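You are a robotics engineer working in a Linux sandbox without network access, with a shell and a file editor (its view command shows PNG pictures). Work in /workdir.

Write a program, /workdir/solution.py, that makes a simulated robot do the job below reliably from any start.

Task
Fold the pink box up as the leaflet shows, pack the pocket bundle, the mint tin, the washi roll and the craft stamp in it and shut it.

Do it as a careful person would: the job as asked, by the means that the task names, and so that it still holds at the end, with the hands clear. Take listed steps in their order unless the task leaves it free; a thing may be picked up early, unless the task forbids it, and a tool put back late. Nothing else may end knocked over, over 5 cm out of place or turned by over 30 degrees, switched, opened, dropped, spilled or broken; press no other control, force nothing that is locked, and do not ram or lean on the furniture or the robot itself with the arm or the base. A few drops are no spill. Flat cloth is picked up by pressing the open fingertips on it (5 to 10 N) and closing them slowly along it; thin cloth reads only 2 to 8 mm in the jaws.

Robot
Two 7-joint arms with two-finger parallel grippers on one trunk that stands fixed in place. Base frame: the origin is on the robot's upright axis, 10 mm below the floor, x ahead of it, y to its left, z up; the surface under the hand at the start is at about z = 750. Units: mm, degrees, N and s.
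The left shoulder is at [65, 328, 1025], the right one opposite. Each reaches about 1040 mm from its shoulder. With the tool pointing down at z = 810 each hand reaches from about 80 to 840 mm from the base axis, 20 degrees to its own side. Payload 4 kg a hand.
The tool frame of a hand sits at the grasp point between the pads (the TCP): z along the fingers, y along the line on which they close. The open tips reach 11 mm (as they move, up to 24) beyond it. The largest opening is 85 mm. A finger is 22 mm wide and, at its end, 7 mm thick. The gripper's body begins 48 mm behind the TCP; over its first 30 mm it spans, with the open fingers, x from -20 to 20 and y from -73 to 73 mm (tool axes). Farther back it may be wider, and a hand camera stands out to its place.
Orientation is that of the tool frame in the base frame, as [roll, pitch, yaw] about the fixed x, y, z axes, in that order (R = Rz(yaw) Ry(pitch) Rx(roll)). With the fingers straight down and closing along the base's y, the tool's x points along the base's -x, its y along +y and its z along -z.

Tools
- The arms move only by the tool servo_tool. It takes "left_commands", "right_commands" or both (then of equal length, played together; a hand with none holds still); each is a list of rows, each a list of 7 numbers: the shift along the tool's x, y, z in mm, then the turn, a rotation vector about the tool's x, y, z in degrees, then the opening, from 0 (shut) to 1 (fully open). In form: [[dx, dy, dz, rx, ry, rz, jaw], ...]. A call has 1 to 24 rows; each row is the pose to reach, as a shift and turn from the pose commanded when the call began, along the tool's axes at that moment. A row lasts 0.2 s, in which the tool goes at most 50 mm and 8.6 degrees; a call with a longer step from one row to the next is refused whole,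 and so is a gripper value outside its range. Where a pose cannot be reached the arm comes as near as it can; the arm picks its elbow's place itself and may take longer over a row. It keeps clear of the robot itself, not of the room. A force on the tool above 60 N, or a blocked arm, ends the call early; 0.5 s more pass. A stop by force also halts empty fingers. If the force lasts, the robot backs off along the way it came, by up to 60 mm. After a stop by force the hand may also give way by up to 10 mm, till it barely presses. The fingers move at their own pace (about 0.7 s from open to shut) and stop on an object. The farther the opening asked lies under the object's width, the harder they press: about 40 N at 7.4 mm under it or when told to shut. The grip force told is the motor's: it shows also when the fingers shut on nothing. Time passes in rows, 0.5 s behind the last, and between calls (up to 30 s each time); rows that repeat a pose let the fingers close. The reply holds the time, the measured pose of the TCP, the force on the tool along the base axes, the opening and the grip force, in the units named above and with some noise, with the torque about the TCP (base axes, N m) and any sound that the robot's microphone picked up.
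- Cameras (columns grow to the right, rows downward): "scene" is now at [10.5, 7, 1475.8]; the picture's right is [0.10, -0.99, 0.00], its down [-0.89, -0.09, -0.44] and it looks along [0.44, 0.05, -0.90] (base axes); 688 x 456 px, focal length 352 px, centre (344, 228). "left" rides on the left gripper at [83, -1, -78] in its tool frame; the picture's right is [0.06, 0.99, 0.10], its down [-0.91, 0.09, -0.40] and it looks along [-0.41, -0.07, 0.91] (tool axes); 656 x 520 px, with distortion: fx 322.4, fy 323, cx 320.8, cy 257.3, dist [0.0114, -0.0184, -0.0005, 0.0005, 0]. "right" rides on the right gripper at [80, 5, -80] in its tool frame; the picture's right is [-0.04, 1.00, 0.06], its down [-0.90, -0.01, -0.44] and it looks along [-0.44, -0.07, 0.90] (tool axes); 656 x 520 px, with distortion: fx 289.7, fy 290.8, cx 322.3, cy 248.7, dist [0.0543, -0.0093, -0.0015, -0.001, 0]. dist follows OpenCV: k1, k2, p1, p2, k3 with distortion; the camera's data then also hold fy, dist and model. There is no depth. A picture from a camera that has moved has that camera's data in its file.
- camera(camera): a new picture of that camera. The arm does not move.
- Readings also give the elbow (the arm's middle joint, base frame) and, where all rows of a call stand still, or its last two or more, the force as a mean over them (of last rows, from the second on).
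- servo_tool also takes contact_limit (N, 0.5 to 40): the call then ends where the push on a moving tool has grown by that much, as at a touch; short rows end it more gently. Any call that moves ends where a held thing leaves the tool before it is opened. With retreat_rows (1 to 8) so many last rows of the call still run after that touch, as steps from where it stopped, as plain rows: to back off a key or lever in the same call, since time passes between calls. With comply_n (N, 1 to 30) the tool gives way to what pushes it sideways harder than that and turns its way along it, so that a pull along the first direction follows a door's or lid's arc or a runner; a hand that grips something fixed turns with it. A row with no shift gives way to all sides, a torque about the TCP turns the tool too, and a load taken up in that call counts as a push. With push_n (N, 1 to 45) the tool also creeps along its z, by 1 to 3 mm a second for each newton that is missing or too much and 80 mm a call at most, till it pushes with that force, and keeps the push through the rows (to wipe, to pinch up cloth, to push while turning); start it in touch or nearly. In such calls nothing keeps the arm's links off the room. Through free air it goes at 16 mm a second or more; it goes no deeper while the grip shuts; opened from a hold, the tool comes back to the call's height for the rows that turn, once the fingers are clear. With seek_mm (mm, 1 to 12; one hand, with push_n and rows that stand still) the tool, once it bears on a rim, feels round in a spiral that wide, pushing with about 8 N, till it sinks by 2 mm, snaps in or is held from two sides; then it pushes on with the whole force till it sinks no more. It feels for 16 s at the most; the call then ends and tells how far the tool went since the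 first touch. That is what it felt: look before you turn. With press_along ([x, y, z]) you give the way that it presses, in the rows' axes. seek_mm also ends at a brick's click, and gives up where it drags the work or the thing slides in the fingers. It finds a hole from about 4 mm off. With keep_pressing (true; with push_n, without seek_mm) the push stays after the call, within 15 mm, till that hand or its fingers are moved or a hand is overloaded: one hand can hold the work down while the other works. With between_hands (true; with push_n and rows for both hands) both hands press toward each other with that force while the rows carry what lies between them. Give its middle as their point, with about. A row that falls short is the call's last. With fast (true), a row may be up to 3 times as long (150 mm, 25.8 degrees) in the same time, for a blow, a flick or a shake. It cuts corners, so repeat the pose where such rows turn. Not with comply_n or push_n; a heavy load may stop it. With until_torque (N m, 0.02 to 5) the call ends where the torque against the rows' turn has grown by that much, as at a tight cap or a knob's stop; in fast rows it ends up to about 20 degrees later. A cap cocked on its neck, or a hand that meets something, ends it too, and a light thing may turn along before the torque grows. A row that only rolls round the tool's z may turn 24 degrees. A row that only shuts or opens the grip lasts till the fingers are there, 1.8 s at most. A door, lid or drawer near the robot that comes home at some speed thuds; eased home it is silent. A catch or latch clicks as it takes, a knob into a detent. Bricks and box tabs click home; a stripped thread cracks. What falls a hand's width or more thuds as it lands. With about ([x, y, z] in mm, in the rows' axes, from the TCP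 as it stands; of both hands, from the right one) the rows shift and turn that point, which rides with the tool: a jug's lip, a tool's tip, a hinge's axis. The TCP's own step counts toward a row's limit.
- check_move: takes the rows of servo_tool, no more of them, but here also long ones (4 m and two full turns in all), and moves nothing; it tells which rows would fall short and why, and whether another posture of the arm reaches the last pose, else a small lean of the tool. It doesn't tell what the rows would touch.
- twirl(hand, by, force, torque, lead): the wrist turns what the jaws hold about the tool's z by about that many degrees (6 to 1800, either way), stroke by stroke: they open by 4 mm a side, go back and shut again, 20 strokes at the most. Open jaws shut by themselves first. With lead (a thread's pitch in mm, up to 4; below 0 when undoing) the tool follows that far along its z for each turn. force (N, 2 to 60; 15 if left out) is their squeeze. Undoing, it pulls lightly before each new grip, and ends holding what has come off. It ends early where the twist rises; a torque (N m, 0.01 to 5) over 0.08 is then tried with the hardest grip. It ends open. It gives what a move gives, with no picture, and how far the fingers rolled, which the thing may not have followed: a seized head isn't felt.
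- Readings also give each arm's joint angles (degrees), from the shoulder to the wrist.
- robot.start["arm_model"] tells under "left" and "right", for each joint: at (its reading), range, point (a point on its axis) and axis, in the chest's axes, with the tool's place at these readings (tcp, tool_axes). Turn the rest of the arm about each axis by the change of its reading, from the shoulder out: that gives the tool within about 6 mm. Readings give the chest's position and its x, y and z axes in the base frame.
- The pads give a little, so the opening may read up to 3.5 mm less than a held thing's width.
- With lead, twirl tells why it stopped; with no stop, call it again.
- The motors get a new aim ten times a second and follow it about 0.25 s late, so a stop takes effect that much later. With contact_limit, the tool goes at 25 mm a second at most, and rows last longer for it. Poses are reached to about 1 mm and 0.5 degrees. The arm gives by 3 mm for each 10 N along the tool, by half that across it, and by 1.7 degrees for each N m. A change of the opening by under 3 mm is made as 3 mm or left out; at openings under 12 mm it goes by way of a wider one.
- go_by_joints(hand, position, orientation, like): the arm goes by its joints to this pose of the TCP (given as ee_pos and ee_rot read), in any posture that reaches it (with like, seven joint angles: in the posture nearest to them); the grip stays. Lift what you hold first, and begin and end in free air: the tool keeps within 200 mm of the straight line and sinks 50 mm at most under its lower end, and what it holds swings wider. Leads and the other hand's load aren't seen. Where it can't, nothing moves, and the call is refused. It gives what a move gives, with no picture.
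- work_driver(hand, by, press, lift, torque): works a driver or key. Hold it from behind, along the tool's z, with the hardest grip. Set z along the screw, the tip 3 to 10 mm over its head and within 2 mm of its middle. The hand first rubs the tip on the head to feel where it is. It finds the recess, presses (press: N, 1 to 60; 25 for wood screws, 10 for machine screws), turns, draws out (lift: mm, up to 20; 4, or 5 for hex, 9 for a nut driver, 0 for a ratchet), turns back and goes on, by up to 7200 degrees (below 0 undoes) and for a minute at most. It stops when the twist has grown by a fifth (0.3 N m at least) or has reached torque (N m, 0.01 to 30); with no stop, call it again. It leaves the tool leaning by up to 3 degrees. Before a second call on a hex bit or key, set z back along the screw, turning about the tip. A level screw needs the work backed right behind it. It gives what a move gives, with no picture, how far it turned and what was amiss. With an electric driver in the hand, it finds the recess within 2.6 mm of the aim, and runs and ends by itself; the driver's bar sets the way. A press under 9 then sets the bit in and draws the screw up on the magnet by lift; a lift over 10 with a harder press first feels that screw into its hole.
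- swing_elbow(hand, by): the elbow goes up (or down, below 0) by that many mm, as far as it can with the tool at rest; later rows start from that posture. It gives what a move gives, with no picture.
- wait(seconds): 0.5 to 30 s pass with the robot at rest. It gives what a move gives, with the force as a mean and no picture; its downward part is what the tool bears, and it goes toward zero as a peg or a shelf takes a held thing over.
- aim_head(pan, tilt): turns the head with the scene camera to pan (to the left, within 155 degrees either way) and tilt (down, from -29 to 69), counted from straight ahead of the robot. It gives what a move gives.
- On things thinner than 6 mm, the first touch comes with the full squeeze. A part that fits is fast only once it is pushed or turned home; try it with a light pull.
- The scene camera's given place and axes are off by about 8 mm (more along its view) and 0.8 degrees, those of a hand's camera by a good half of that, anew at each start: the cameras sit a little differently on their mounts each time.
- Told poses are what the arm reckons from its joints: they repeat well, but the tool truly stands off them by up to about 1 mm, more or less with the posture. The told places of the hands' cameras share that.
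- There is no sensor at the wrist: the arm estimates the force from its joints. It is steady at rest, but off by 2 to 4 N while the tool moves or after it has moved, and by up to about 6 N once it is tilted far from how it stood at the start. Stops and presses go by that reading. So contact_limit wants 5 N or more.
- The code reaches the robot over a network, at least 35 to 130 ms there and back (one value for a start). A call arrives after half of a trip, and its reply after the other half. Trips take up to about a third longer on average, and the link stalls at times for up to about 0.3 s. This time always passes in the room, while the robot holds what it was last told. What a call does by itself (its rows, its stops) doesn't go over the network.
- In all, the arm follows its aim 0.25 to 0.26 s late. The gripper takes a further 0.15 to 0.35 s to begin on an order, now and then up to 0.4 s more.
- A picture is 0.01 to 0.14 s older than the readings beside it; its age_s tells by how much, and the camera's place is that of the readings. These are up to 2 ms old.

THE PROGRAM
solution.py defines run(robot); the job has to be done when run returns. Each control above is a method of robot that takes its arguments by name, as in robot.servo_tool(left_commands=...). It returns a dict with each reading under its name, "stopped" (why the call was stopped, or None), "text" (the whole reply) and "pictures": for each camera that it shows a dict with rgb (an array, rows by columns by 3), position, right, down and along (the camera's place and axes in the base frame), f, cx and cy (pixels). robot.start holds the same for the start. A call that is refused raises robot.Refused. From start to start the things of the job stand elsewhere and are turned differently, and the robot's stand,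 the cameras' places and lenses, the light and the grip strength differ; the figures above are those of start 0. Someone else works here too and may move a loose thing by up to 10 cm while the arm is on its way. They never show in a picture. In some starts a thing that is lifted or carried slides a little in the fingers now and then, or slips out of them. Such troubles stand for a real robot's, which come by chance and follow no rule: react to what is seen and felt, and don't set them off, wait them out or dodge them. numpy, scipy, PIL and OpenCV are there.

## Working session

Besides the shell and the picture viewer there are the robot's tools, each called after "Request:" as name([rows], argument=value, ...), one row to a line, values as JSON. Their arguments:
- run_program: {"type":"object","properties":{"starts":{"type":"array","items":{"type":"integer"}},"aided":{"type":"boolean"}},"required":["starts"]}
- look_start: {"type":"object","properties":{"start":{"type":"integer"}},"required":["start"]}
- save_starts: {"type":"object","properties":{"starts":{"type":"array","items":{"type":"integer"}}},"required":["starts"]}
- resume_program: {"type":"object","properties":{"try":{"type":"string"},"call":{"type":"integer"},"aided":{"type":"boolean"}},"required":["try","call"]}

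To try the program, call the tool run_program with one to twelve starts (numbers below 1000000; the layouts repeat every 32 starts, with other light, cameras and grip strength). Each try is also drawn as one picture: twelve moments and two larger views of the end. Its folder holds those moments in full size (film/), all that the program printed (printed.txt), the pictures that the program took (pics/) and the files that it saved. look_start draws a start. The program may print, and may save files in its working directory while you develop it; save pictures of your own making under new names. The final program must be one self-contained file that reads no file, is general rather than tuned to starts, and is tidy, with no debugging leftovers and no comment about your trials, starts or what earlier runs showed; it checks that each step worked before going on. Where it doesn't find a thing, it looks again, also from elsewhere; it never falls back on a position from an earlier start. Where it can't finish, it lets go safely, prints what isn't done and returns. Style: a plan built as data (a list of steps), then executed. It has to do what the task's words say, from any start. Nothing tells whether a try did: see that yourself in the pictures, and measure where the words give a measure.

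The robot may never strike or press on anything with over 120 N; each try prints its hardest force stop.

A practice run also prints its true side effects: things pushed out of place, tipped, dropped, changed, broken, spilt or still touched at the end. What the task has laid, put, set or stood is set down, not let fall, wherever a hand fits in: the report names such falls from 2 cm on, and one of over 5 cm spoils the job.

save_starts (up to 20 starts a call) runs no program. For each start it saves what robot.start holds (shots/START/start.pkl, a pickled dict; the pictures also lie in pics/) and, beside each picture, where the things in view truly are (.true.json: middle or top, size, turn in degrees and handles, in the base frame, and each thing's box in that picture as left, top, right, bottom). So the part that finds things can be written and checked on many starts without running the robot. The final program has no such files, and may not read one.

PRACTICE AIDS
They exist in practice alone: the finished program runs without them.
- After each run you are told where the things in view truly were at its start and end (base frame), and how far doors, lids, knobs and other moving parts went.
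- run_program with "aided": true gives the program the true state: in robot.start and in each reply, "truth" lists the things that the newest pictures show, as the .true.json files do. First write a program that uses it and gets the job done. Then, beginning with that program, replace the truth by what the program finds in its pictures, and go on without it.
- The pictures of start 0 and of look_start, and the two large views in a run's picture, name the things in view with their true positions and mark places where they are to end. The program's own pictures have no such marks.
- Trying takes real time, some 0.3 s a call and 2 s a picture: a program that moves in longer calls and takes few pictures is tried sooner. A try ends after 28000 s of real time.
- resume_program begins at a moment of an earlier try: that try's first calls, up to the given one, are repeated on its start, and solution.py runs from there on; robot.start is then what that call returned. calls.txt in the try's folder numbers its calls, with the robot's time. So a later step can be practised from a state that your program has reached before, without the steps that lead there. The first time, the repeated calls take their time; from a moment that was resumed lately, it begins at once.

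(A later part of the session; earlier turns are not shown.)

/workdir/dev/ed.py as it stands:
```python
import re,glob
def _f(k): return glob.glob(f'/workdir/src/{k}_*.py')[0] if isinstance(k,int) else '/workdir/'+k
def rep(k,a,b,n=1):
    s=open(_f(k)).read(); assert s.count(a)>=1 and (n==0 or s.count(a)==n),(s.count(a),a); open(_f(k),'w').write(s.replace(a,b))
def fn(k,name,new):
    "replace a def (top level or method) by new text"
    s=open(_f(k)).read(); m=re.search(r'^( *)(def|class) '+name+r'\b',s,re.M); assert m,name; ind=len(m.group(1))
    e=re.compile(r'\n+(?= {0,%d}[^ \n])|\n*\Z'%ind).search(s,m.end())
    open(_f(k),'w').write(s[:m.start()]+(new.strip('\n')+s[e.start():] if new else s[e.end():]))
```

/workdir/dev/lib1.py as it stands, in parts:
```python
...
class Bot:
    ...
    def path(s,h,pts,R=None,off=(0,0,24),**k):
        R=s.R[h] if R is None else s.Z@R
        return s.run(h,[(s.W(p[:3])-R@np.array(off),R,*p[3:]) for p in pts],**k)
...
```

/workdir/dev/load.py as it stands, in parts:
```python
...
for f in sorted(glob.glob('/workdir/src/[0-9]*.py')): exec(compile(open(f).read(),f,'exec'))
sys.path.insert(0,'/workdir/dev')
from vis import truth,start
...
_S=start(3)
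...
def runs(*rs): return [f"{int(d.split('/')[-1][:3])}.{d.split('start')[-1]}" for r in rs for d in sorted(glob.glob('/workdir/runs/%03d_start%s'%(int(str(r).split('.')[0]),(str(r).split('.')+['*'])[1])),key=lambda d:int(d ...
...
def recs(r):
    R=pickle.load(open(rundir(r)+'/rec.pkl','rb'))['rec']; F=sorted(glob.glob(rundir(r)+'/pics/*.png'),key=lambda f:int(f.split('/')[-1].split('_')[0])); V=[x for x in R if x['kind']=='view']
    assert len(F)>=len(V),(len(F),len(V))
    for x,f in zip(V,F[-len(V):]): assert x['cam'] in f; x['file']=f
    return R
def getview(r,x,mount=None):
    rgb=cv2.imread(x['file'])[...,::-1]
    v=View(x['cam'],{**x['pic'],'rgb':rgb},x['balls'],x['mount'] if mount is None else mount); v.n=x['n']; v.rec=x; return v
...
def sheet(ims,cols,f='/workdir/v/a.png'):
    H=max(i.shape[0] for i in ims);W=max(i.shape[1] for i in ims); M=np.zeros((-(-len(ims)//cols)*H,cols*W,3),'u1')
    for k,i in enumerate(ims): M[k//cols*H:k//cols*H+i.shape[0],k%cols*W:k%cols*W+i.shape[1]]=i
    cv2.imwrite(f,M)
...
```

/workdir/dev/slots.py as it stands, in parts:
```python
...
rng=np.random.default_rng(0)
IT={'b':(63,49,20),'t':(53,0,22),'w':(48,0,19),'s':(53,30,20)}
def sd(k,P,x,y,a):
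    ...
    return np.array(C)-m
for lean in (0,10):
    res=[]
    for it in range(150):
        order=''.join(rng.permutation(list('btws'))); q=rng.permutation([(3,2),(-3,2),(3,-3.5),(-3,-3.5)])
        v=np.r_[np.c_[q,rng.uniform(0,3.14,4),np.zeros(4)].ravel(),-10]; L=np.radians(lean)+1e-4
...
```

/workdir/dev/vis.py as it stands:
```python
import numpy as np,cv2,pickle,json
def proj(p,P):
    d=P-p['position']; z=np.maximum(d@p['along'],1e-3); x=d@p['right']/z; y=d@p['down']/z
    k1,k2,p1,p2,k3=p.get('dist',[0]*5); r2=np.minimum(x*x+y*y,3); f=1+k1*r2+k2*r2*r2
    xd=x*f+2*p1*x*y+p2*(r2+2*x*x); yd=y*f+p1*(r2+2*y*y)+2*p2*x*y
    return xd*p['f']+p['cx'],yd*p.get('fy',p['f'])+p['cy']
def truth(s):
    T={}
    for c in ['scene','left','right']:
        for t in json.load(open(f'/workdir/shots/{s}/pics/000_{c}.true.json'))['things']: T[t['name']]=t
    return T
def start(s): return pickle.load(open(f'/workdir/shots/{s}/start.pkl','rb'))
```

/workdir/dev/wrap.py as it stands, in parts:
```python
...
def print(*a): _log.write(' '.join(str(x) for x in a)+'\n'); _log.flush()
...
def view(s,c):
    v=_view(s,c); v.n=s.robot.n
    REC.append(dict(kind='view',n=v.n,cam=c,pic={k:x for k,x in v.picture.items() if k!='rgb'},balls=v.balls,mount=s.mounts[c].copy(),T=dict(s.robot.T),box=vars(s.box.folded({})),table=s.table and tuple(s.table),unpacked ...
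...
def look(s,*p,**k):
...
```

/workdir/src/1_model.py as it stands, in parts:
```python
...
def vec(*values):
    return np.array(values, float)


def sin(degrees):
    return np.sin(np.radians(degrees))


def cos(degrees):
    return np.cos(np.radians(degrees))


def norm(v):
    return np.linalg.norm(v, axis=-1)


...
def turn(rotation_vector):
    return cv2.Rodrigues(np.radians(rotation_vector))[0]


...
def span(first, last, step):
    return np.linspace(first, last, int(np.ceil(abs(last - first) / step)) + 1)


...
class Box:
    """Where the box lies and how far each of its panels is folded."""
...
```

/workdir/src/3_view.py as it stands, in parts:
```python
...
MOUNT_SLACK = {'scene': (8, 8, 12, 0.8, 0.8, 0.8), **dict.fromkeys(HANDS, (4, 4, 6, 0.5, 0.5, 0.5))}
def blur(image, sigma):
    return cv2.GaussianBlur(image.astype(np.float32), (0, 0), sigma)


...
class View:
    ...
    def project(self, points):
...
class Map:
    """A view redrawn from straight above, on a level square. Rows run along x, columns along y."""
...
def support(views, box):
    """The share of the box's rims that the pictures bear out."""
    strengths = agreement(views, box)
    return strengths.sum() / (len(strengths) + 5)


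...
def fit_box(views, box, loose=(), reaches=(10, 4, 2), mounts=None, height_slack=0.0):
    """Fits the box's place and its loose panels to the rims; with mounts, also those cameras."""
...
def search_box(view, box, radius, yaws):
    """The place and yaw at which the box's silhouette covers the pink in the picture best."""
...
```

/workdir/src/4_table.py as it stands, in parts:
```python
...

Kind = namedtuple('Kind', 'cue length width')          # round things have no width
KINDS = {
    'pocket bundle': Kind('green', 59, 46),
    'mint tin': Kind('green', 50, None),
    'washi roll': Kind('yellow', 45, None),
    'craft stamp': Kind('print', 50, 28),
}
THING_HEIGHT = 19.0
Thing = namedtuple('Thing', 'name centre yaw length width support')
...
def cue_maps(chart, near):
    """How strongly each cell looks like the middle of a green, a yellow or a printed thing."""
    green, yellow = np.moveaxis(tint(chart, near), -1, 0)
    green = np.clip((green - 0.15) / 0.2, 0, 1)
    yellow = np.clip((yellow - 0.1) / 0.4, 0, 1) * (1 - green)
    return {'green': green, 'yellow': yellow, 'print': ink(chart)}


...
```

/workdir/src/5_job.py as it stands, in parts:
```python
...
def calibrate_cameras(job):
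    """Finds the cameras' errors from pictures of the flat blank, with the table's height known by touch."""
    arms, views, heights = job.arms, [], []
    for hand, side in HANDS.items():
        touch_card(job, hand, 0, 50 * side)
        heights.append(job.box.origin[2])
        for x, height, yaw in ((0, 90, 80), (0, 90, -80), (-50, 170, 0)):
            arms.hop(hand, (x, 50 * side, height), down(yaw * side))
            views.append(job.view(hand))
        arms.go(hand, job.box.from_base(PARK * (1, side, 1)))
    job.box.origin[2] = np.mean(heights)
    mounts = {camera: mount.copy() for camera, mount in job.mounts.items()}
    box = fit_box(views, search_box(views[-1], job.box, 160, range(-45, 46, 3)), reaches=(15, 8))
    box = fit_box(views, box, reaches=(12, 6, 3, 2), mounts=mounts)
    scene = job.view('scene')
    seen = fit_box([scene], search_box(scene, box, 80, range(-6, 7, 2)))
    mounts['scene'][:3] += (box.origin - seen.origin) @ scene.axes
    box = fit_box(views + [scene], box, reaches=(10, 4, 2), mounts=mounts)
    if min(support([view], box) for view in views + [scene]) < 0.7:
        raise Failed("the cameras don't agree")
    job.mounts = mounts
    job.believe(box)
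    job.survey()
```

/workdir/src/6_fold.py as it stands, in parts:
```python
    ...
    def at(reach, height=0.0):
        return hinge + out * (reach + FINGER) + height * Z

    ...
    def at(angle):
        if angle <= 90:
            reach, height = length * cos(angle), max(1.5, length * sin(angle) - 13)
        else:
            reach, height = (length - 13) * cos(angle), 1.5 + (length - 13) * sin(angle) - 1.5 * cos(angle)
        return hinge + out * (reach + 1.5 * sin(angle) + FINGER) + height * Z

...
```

View /workdir/v/a.png

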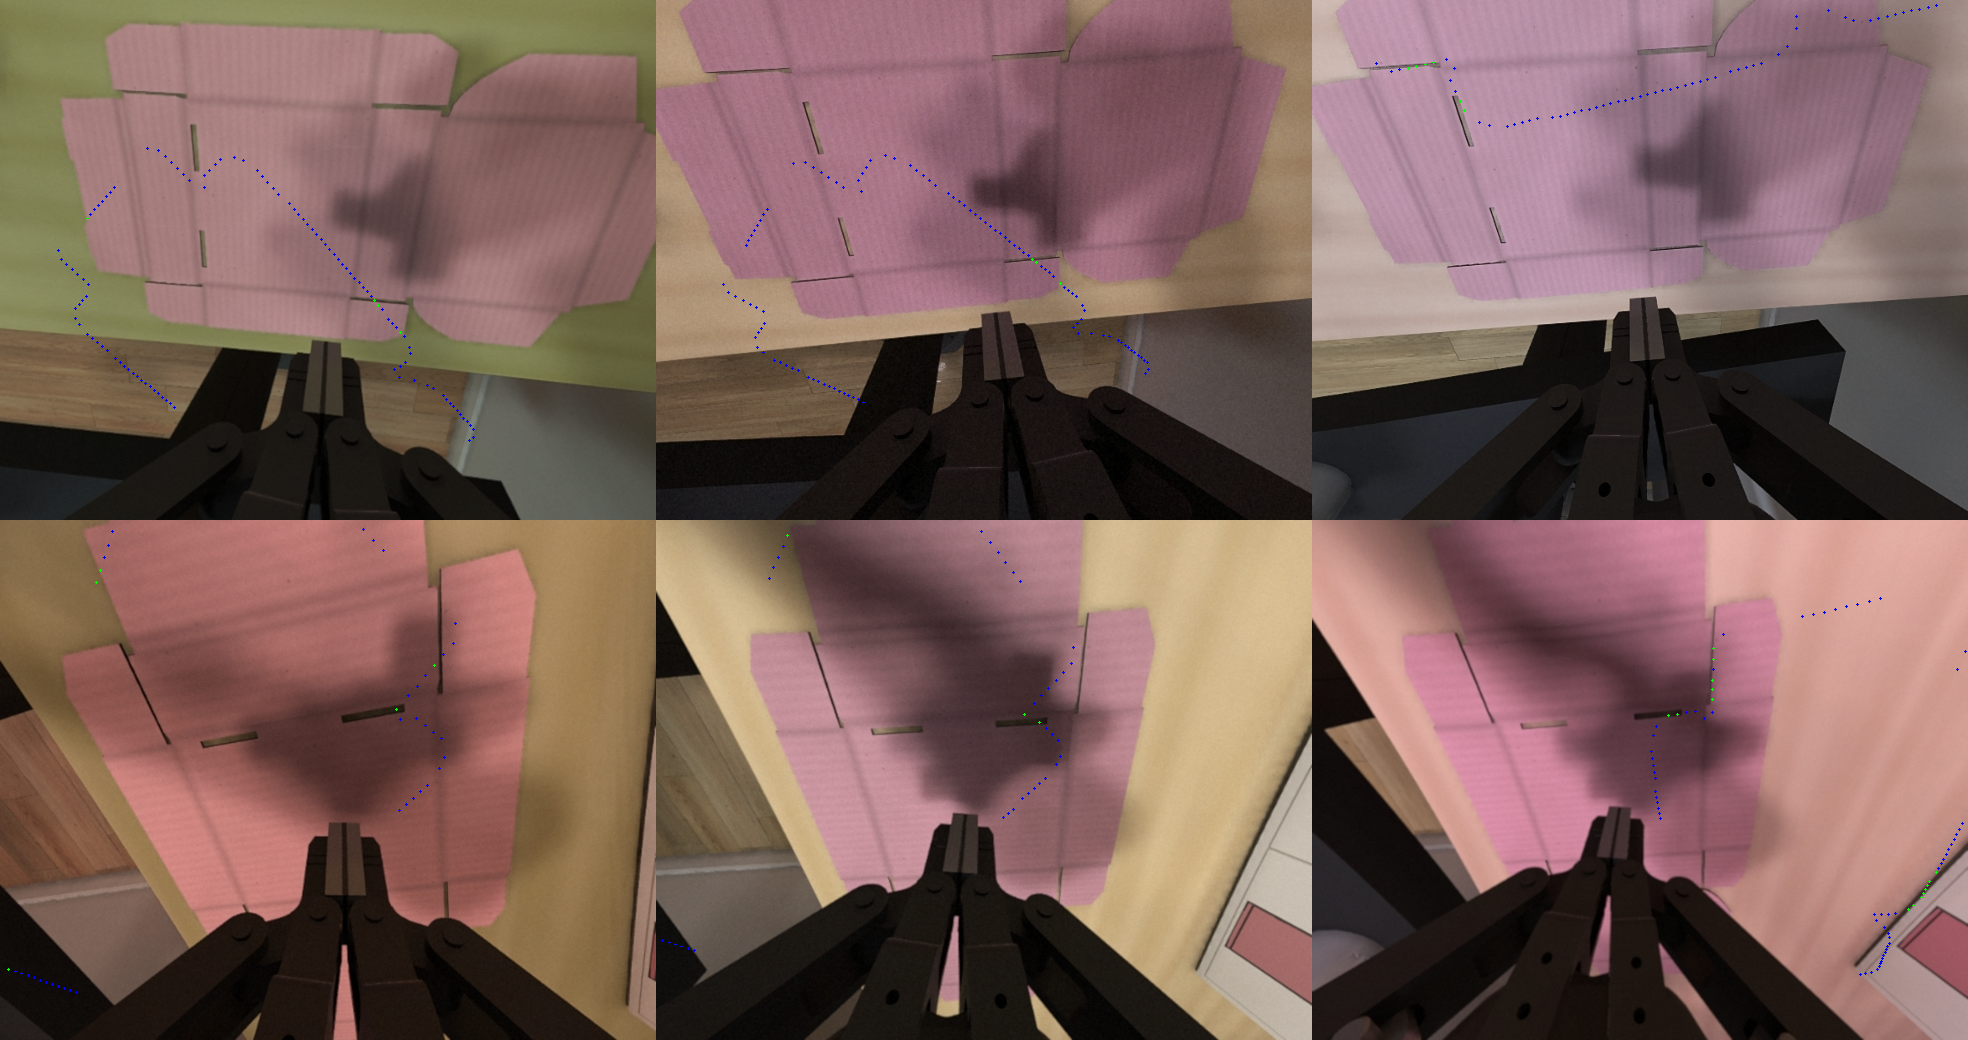

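```bash
cd /workdir && python3 - <<'EOF'
import sys; sys.path.insert(0,'/workdir/dev')
from ed import *
rep(5,"""    box = fit_box(views, search_box(views[-1], job.box, 160, range(-45, 46, 3)), reaches=(15, 8))
    box = fit_box(views, box, reaches=(12, 6, 3, 2), mounts=mounts)
    scene = job.view('scene')
    seen = fit_box([scene], search_box(scene, box, 80, range(-6, 7, 2)))
    mounts['scene'][:3] += (box.origin - seen.origin) @ scene.axes
""","""    job.look(cameras=('scene',))
    scene, = job.views
    box = fit_box(views[2::3], job.box, reaches=(30, 30, 15))
    box = fit_box(views, box, reaches=(12, 6, 3, 2), mounts=mounts)
    mounts['scene'][:3] += (box.origin - job.box.origin) @ scene.axes
""")
EOF
cat > /tmp/c1.py <<'EOF'
exec(open('/workdir/dev/load.py').read())
ims=[]
for r in runs(53):
    V=[x for x in recs(r) if x['kind']=='view']; i=[k for k,x in enumerate(V) if x['cam']!='scene'][0]
    out=[]
    for off in ((0,0,0),(15,-15,0),(-15,15,0)):
        views=[getview(r,x) for x in V[i:i+6]]; scene=getview(r,V[i+6]); b0=fit_box([scene],Box(**V[i+6]['box']),(),(12,5,5,2))
        mounts={c:np.zeros(6) for c in MOUNT_SLACK}
        box = fit_box(views[2::3], Box(b0.origin+off,b0.yaw), reaches=(30,30,15))
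        box = fit_box(views, box, reaches=(12, 6, 3, 2), mounts=mounts)
        mounts['scene'][:3] += (box.origin - b0.origin) @ scene.axes
        box = fit_box(views + [scene], box, reaches=(10, 4, 2), mounts=mounts)
        out.append(float(round(min(support([v],box) for v in views+[scene]),2)))
    print(r,V[i+6]['T']['pink box']['centre'],box.origin,out)
    for x in V:
        if 'thing' in x:
            v=getview(r,x); u,w=v.project(vec(*x['T'][x['thing']]['centre'])).astype(int)
            im=cv2.copyMakeBorder(v.picture['rgb'][...,::-1].copy(),110,110,110,110,0); ims.append(im[w:w+220,u:u+220])
sheet(ims,8)
EOF
python3 /tmp/c1.py
```

```text
53.1 [529.0, -152.0, 733.0] [ 529.5 -152.   731.3] [0.93, 0.1, 0.93]
53.2 [455.0, -189.0, 740.0] [ 455.1 -189.   738.3] [0.94, 0.94, 0.94]
53.5 [550.0, -112.0, 733.0] [ 549.6 -111.4  731.4] [0.94, 0.94, 0.94]
53.6 [437.0, -230.0, 738.0] [ 436.9 -229.5  736.5] [0.92, 0.92, 0.92]
53.10 [429.0, -243.0, 739.0] [ 428.6 -242.3  736.9] [0.94, 0.94, 0.94]
53.18 [384.0, -142.0, 748.0] [ 384.  -143.4  746.3] [0.93, 0.93, 0.93]
53.19 [474.0, -182.0, 740.0] [ 474.6 -181.9  738.5] [0.94, 0.94, 0.94]
53.22 [443.0, -164.0, 738.0] [ 442.9 -164.7  735.8] [0.94, 0.94, 0.94]
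```

View /workdir/v/a.png

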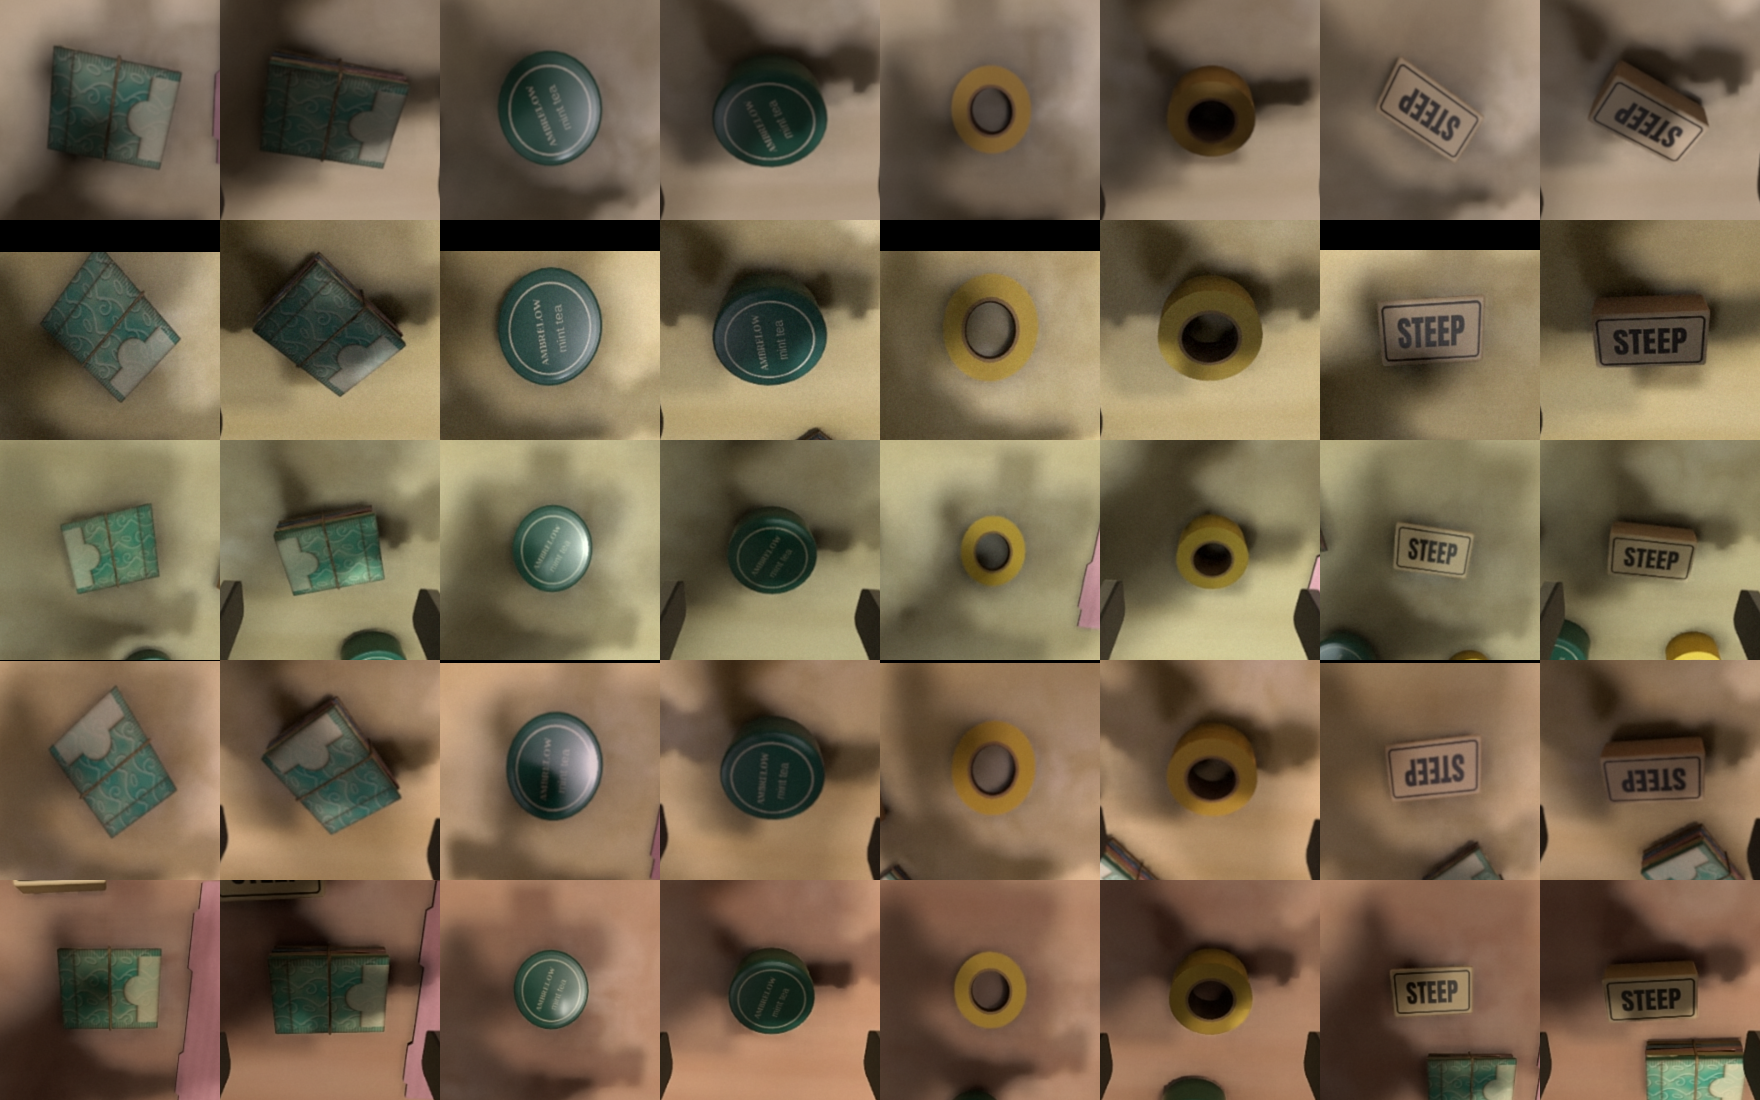

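Request:
save_starts(starts=[100,101,102,103,104,105,106,107,108,109,110,111,112,113,114,115,116,117,118,119])

```text
shots/100: start.pkl, pics/000_scene.true.json, pics/000_right.true.json, pics/000_left.true.json
shots/101: start.pkl, pics/000_scene.true.json, pics/000_right.true.json, pics/000_left.true.json
shots/102: start.pkl, pics/000_scene.true.json, pics/000_right.true.json, pics/000_left.true.json
shots/103: start.pkl, pics/000_scene.true.json, pics/000_right.true.json, pics/000_left.true.json
shots/104: start.pkl, pics/000_scene.true.json, pics/000_right.true.json, pics/000_left.true.json
shots/105: start.pkl, pics/000_scene.true.json, pics/000_right.true.json, pics/000_left.true.json
shots/106: start.pkl, pics/000_scene.true.json, pics/000_right.true.json, pics/000_left.true.json
shots/107: start.pkl, pics/000_scene.true.json, pics/000_right.true.json, pics/000_left.true.json
shots/108: start.pkl, pics/000_scene.true.json, pics/000_right.true.json, pics/000_left.true.json
shots/109: start.pkl, pics/000_scene.true.json, pics/000_right.true.json, pics/000_left.true.json
shots/110: start.pkl, pics/000_scene.true.json, pics/000_right.true.json, pics/000_left.true.json
shots/111: start.pkl, pics/000_scene.true.json, pics/000_right.true.json, pics/000_left.true.json
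shots/112: start.pkl, pics/000_scene.true.json, pics/000_right.true.json, pics/000_left.true.json
shots/113: start.pkl, pics/000_scene.true.json, pics/000_right.true.json, pics/000_left.true.json
shots/114: start.pkl, pics/000_scene.true.json, pics/000_right.true.json, pics/000_left.true.json
shots/115: start.pkl, pics/000_scene.true.json, pics/000_right.true.json, pics/000_left.true.json
shots/116: start.pkl, pics/000_scene.true.json, pics/000_right.true.json, pics/000_left.true.json
shots/117: start.pkl, pics/000_scene.true.json, pics/000_right.true.json, pics/000_left.true.json
shots/118: start.pkl, pics/000_scene.true.json, pics/000_right.true.json, pics/000_left.true.json
shots/119: start.pkl, pics/000_scene.true.json, pics/000_right.true.json, pics/000_left.true.json
```

```bash
cd /workdir && cat > /tmp/s1.py <<'EOF'
exec(open('/workdir/dev/load.py').read())
print(_S['arm_model']['left']['range'])
def sd(t,P):
    d=(P-t['centre'][:2])@turn(t['yaw']*Z)[:2,:2]
    if KINDS[t['name']].width is None: return norm(d)-t['size'][0]/2
    q=abs(d)-np.array(t['size'][:2])/2; return norm(np.maximum(q,0))+np.minimum(q.max(1),0)
S=[];C=[];tl=[];sz={n:[] for n in KINDS}
for s in list(range(32))+list(range(100,120)):
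    T=truth(s)
    for n in KINDS:
        if n not in T: print(s,n,'unseen'); continue
        t=T[n]; S.append((round(norm(vec(*t['centre'][:2])-(60,335))),s,n[:5])); tl.append(t['tilt']); sz[n].append(t['size'])
        if KINDS[n].width:
            P=np.array([(x,y*t['size'][1]/2) for x in(-11,0,11) for y in(-1,1)])@turn(t['yaw']*Z)[:2,:2].T+t['centre'][:2]
            C.append((round(min(sd(T[m],P).min() for m in KINDS if m!=n and m in T)),s,n[:5]))
print(sorted(S)[:5],sorted(S)[-6:]); print(sorted(C)[:8]); print(set(tl))
for n in sz: print(n,np.min(sz[n],0),np.mean(sz[n],0),np.max(sz[n],0))
print([ (truth(s)['craft stamp']['centre'],truth(s)['craft stamp']['yaw'],truth(s)['pink box']['centre']) for s in (4,100)])
EOF
python3 /tmp/s1.py
```

```text
[[-175.0, 175.0], [-126.0, 126.0], [-175.0, 175.0], [2.0, 145.0], [-175.0, 175.0], [-117.0, 117.0], [-175.0, 175.0]]
[(252, 14, 'washi'), (252, 110, 'washi'), (281, 17, 'mint '), (281, 113, 'mint '), (289, 13, 'craft')] [(628, 7, 'washi'), (629, 103, 'washi'), (707, 7, 'mint '), (708, 103, 'mint '), (725, 7, 'craft'), (725, 103, 'craft')]
[(17, 26, 'craft'), (18, 1, 'pocke'), (20, 22, 'pocke'), (20, 118, 'pocke'), (23, 22, 'craft'), (23, 118, 'craft'), (25, 11, 'pocke'), (25, 107, 'pocke')]
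{0}
pocket bundle [55. 43. 17.] [59.3 45.6 18.3] [63. 49. 20.]
mint tin [46. 46. 18.] [49.6 49.6 20.2] [53. 53. 22.]
washi roll [41. 41. 17.] [43.6 43.6 18.1] [48. 48. 19.]
craft stamp [50. 28. 20.] [50. 28. 20.] [50. 28. 20.]
[([355.0, 14.0, 753.0], 156.0, [409.0, -300.0, 744.0]), ([355.0, 14.0, 753.0], 156.0, [409.0, -300.0, 744.0])]
```

```bash
cd /workdir && python3 - <<'EOF'
import sys; sys.path.insert(0,'/workdir/dev')
from ed import *
rep(5,"""    box = fit_box(views[2::3], job.box, reaches=(30, 30, 15))
""","""    box = max((fit_box(views[2::3], Box(job.box.origin + 20 * way, job.box.yaw), reaches=(30, 15, 5))
               for way in (X, Y, -X, -Y)), key=lambda box: support(views, box))
""")
rep(4,"""Kind = namedtuple('Kind', 'cue length width')          # round things have no width
KINDS = {
    'pocket bundle': Kind('green', 59, 46),
    'mint tin': Kind('green', 50, None),
    'washi roll': Kind('yellow', 45, None),
    'craft stamp': Kind('print', 50, 28),
}""","""# The inset is how far the clearest outline (the stamp's printed frame) lies inside the rim.
Kind = namedtuple('Kind', 'cue round length width height inset')
KINDS = {
    'pocket bundle': Kind('green', False, 59, 45.5, 18.5, 0),
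    'mint tin': Kind('green', True, 49.5, 49.5, 19.5, 0),
    'washi roll': Kind('yellow', True, 44, 44, 18, 0),
    'craft stamp': Kind('print', False, 50, 28, 20, 2),
}""")
s=open('/workdir/src/4_table.py').read().rstrip('\n')+'''


def outline(kind, yaw, length, width):
    """Points round a shape's middle, and the outward directions there."""
    if kind.round:
        angles = np.arange(0, 360, 3)
        normals = np.column_stack([cos(angles), sin(angles)])
        return normals * length / 2, normals
    normals = np.repeat([(1, 0), (-1, 0), (0, 1), (0, -1)], 30, 0)
    points = (normals + normals[:, ::-1] * np.tile(np.linspace(-0.93, 0.93, 30), 4)[:, None]) * (length, width) / 2
    axes = turn(yaw * Z)[:2, :2]
    return points @ axes.T, normals @ axes.T


def distance_to(thing, points):
    """How far points lie outside a thing, seen from above."""
    local = ((points - thing.centre) @ turn(thing.yaw * Z))[..., :2]
    if thing.name in KINDS and KINDS[thing.name].round:
        return norm(local) - thing.length / 2
    beyond = abs(local) - (thing.length / 2, thing.width / 2)
    return norm(np.maximum(beyond, 0)) + np.minimum(beyond.max(-1), 0)


def sharp_edges(chart):
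    """For each cell the doubled direction of the edge there, of length 0 (none, or a soft shadow) to 1."""
    layers = chart.colour @ np.float32([[1, 1, 1], [4, -4, 0], [0, 3, -3]]).T / 3
    along_x, along_y = np.gradient(blur(layers, 0.6) - blur(layers, 2), axis=(0, 1))
    xx, xy, yy = (blur((a * b).sum(-1), 0.8) for a, b in ((along_x, along_x), (along_x, along_y), (along_y, along_y)))
    energy = xx + yy
    return np.dstack([xx - yy, 2 * xy]) / (energy + 0.3 * blur(energy, 2.5) + 4 * np.median(energy[chart.seen]))[..., None]


def match_thing(view, name, centre, radius, allowed=None):
    """The best match of a thing's outline and colour within the radius of a point at the height of its top."""
    kind, half = KINDS[name], 44
    chart = Map(view, centre, radius + half, 1)
    if chart.seen.sum() < 2000:
        return Thing(name, centre, 0, kind.length, kind.width, 0)
    edges = np.float32(sharp_edges(chart) * chart.seen[..., None])
    inner = (slice(half, -half),) * 2
    cues = {cue: blur(image * chart.seen, 14)[inner] for cue, image in cue_maps(
        chart, norm(chart.points - centre) > 40).items()}
    likely = cues[kind.cue] > 0.15
    if kind.cue == 'print':
        likely &= cues['green'] < 0.15
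    if allowed:
        likely &= allowed(chart.points[inner])
    best = Thing(name, centre, 0, kind.length, kind.width, 0)
    for scale in span(0.92, 1.08, 0.04):
        length, width = scale * kind.length, scale * kind.width
        for yaw in range(0, 180, 180 if kind.round else 4):
            points, normals = outline(kind, yaw, length - 2 * kind.inset, width - 2 * kind.inset)
            stencil = np.zeros((2 * half + 1, 2 * half + 1, 2), np.float32)
            np.add.at(stencil, tuple(np.round(points + half).astype(int).T),
                      np.column_stack([normals ** 2 @ (1, -1), 2 * normals.prod(1)]) / len(points))
            _, score, _, (column, row) = cv2.minMaxLoc(cv2.matchTemplate(edges, stencil, cv2.TM_CCORR) * likely)
            if score > best.support:
                best = Thing(name, chart.points[inner][row, column], yaw, length, width, score)
    return best


'''
open('/workdir/src/4_table.py','w').write(s)
EOF
cat > /tmp/m1.py <<'EOF'
exec(open('/workdir/dev/load.py').read())
t0=time.time();N=0
for r in runs(53):
    V=[x for x in recs(r) if x['kind']=='view' and 'thing' in x]
    for i,x in enumerate(V):
        v=getview(r,x); n=x['thing']; t=x['T'][n]; z=x['box']['origin'][2]; o=''
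        for m in KINDS:
            f=match_thing(v,m,vec(*t['centre'][:2],z+KINDS[m].height),20); N+=1
            o+=f' {"*" if m==n else " "}{f.support:.2f}'
            if m==n: e=f"{(f.centre-t['centre'])[:2]} {(f.yaw-t['yaw']+90)%180-90 if not KINDS[n].round else 0:.0f} w{f.width-t['size'][1]:.1f}"
        print(r if i%2==0 else '',n[:5],o,e,end='\n' if i%2 else ' |')
print((time.time()-t0)/N)
EOF
python3 /tmp/m1.py
```

```text
53.2 pocke  *0.67  0.30  0.00  0.00 [0. 0.] -1 w-1.3 | pocke  *0.67  0.38  0.00  0.24 [1. 0.] -1 w-1.3
53.2 mint    0.41 *0.81  0.00  0.00 [0. 0.] 0 w0.5 | mint    0.44 *0.77  0.00  0.00 [-2.  4.] 0 w-7.5
53.2 washi   0.00  0.00 *0.84  0.38 [ 0. -1.] 0 w-0.5 | washi   0.00  0.00 *0.75  0.42 [-1.  0.] 0 w-0.5
53.2 craft   0.00  0.00  0.00 *0.73 [0. 1.] -3 w-0.4 | craft   0.00  0.00  0.00 *0.74 [-1.  2.] -3 w1.3
53.6 pocke  *0.55  0.30  0.00  0.00 [0. 0.] -2 w-1.1 | pocke  *0.62  0.36  0.00  0.19 [2. 0.] -2 w-1.1
53.6 mint    0.32 *0.80  0.00  0.00 [1. 1.] 0 w-1.3 | mint    0.42 *0.75  0.00  0.00 [1. 1.] 0 w-1.3
53.6 washi   0.00  0.00 *0.74  0.42 [0. 0.] 0 w0.1 | washi   0.00  0.00 *0.72  0.41 [1. 1.] 0 w0.1
53.6 craft   0.00  0.00  0.00 *0.67 [-1.  0.] 1 w-1.3 | craft   0.00  0.00  0.00 *0.70 [0. 1.] 1 w1.3
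53.10 pocke  *0.62  0.36  0.00  0.00 [ 0. -1.] 1 w-0.2 | pocke  *0.64  0.38  0.00  0.00 [0. 0.] 1 w-0.2
53.10 mint    0.37 *0.81  0.00  0.05 [ 0. -1.] 0 w-0.1 | mint    0.41 *0.76  0.00  0.00 [-2. -1.] 0 w-6.5
53.10 washi   0.00  0.00 *0.82  0.42 [ 0. -1.] 0 w-0.1 | washi   0.00  0.00 *0.74  0.40 [-1. -1.] 0 w-0.1
53.10 craft   0.00  0.00  0.00 *0.67 [1. 0.] 1 w-0.4 | craft   0.00  0.00  0.00 *0.71 [0. 0.] 1 w1.3
53.18 pocke  *0.68  0.33  0.00  0.00 [ 0. -2.] 1 w-0.2 | pocke  *0.63  0.38  0.00  0.14 [ 2. -2.] 1 w1.2
53.18 mint    0.37 *0.81  0.00  0.00 [ 0. -1.] 0 w-0.7 | mint    0.48 *0.76  0.00  0.00 [-2. -2.] 0 w-5.5
53.18 washi   0.00  0.00 *0.83  0.44 [ 0. -1.] 0 w0.7 | washi   0.00  0.00 *0.75  0.42 [ 0. -1.] 0 w0.7
53.18 craft   0.00  0.00  0.00 *0.69 [ 1. -2.] -1 w-1.3 | craft   0.00  0.00  0.00 *0.69 [ 1. -1.] -1 w-1.3
53.19 pocke  *0.63  0.32  0.00  0.00 [1. 1.] 1 w-0.3 | pocke  *0.66  0.33  0.00  0.00 [2. 1.] 1 w-0.3
53.19 mint    0.31 *0.83  0.00  0.00 [0. 0.] 0 w-1.5 | mint    0.35 *0.77  0.00  0.00 [1. 0.] 0 w-1.5
53.19 washi   0.00  0.00 *0.84  0.44 [0. 0.] 0 w-0.3 | washi   0.00  0.00 *0.74  0.41 [-1.  0.] 0 w-0.3
53.19 craft   0.00  0.00  0.00 *0.69 [1. 0.] -1 w-0.4 | craft   0.00  0.00  0.30 *0.71 [ 0. -1.] -1 w0.4
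0.19561292827129365
```

```bash
cd /workdir && sed -e "s/order=''.join(rng.permutation(list('btws')))/order='btws'/" -e "s/'s':(53,30,20)/'s':(50,28,20)/" -e "s/for lean in (0,10)/for lean in (0,8,12)/" dev/slots.py > /tmp/slots2.py && time python3 /tmp/slots2.py
```

```text
0
(np.float64(1.7), 'btws', [[32, 8, 80, 0], [18, -43, 11, 0], [-25, 25, 34, 0], [-39, -27, 127, 0]])
(np.float64(1.5), 'btws', [[36, 5, 90, 0], [-24, 24, 35, 0], [21, -45, 15, 0], [-36, -31, 138, 0]])
(np.float64(1.3), 'btws', [[20, -38, 180, 0], [-41, -13, 118, 0], [-14, 31, 166, 0], [38, 26, 46, 0]])
(np.float64(1.3), 'btws', [[-11, -38, 180, 0], [41, -13, 118, 0], [14, 31, 168, 0], [-38, 26, 134, 0]])
(np.float64(1.3), 'btws', [[-36, 6, 90, 0], [23, 26, 148, 0], [28, -26, 219, 0], [-29, -45, 180, 0]])
8
(np.float64(5.1), 'btws', [[32, 17, 270, 8], [26, -39, 339, -8], [-30, 19, 125, -8], [-38, -36, 36, 8]])
(np.float64(5.1), 'btws', [[32, 17, 90, -8], [-33, 15, 62, -8], [-28, -40, 21, 8], [38, -38, 180, 8]])
(np.float64(5.1), 'btws', [[30, 16, 85, -8], [-37, 17, 126, -8], [-28, -40, 202, -8], [38, -41, 0, -8]])
(np.float64(5.0), 'btws', [[-30, 15, 90, -8], [33, 16, 118, -8], [28, -39, 195, 8], [-38, -41, 180, -8]])
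(np.float64(4.9), 'btws', [[-26, 19, 179, -7], [36, 15, 90, -8], [-28, -42, -5, 8], [38, -41, 0, -7]])
12
(np.float64(7.3), 'btws', [[30, 19, 90, -12], [-35, 20, 129, -12], [31, -39, 0, -12], [-39, -39, 0, 11]])
(np.float64(7.3), 'btws', [[-30, 19, 90, -12], [35, 19, 53, -12], [31, -39, 0, -12], [-40, -39, 180, -12]])
(np.float64(6.9), 'btws', [[29, 19, 93, -12], [-36, 17, 67, -12], [-30, -40, 19, 12], [41, -38, 0, -12]])
(np.float64(6.3), 'btws', [[-30, 20, -87, 12], [-29, -38, -14, 12], [32, 20, 90, -12], [36, -37, -40, -12]])
(np.float64(6.1), 'btws', [[-31, 20, 90, -12], [-30, -37, 180, -12], [31, 20, 118, -12], [36, -37, 140, 12]])
real	3m4.844s
user	6m7.536s
sys	0m0.056s
```

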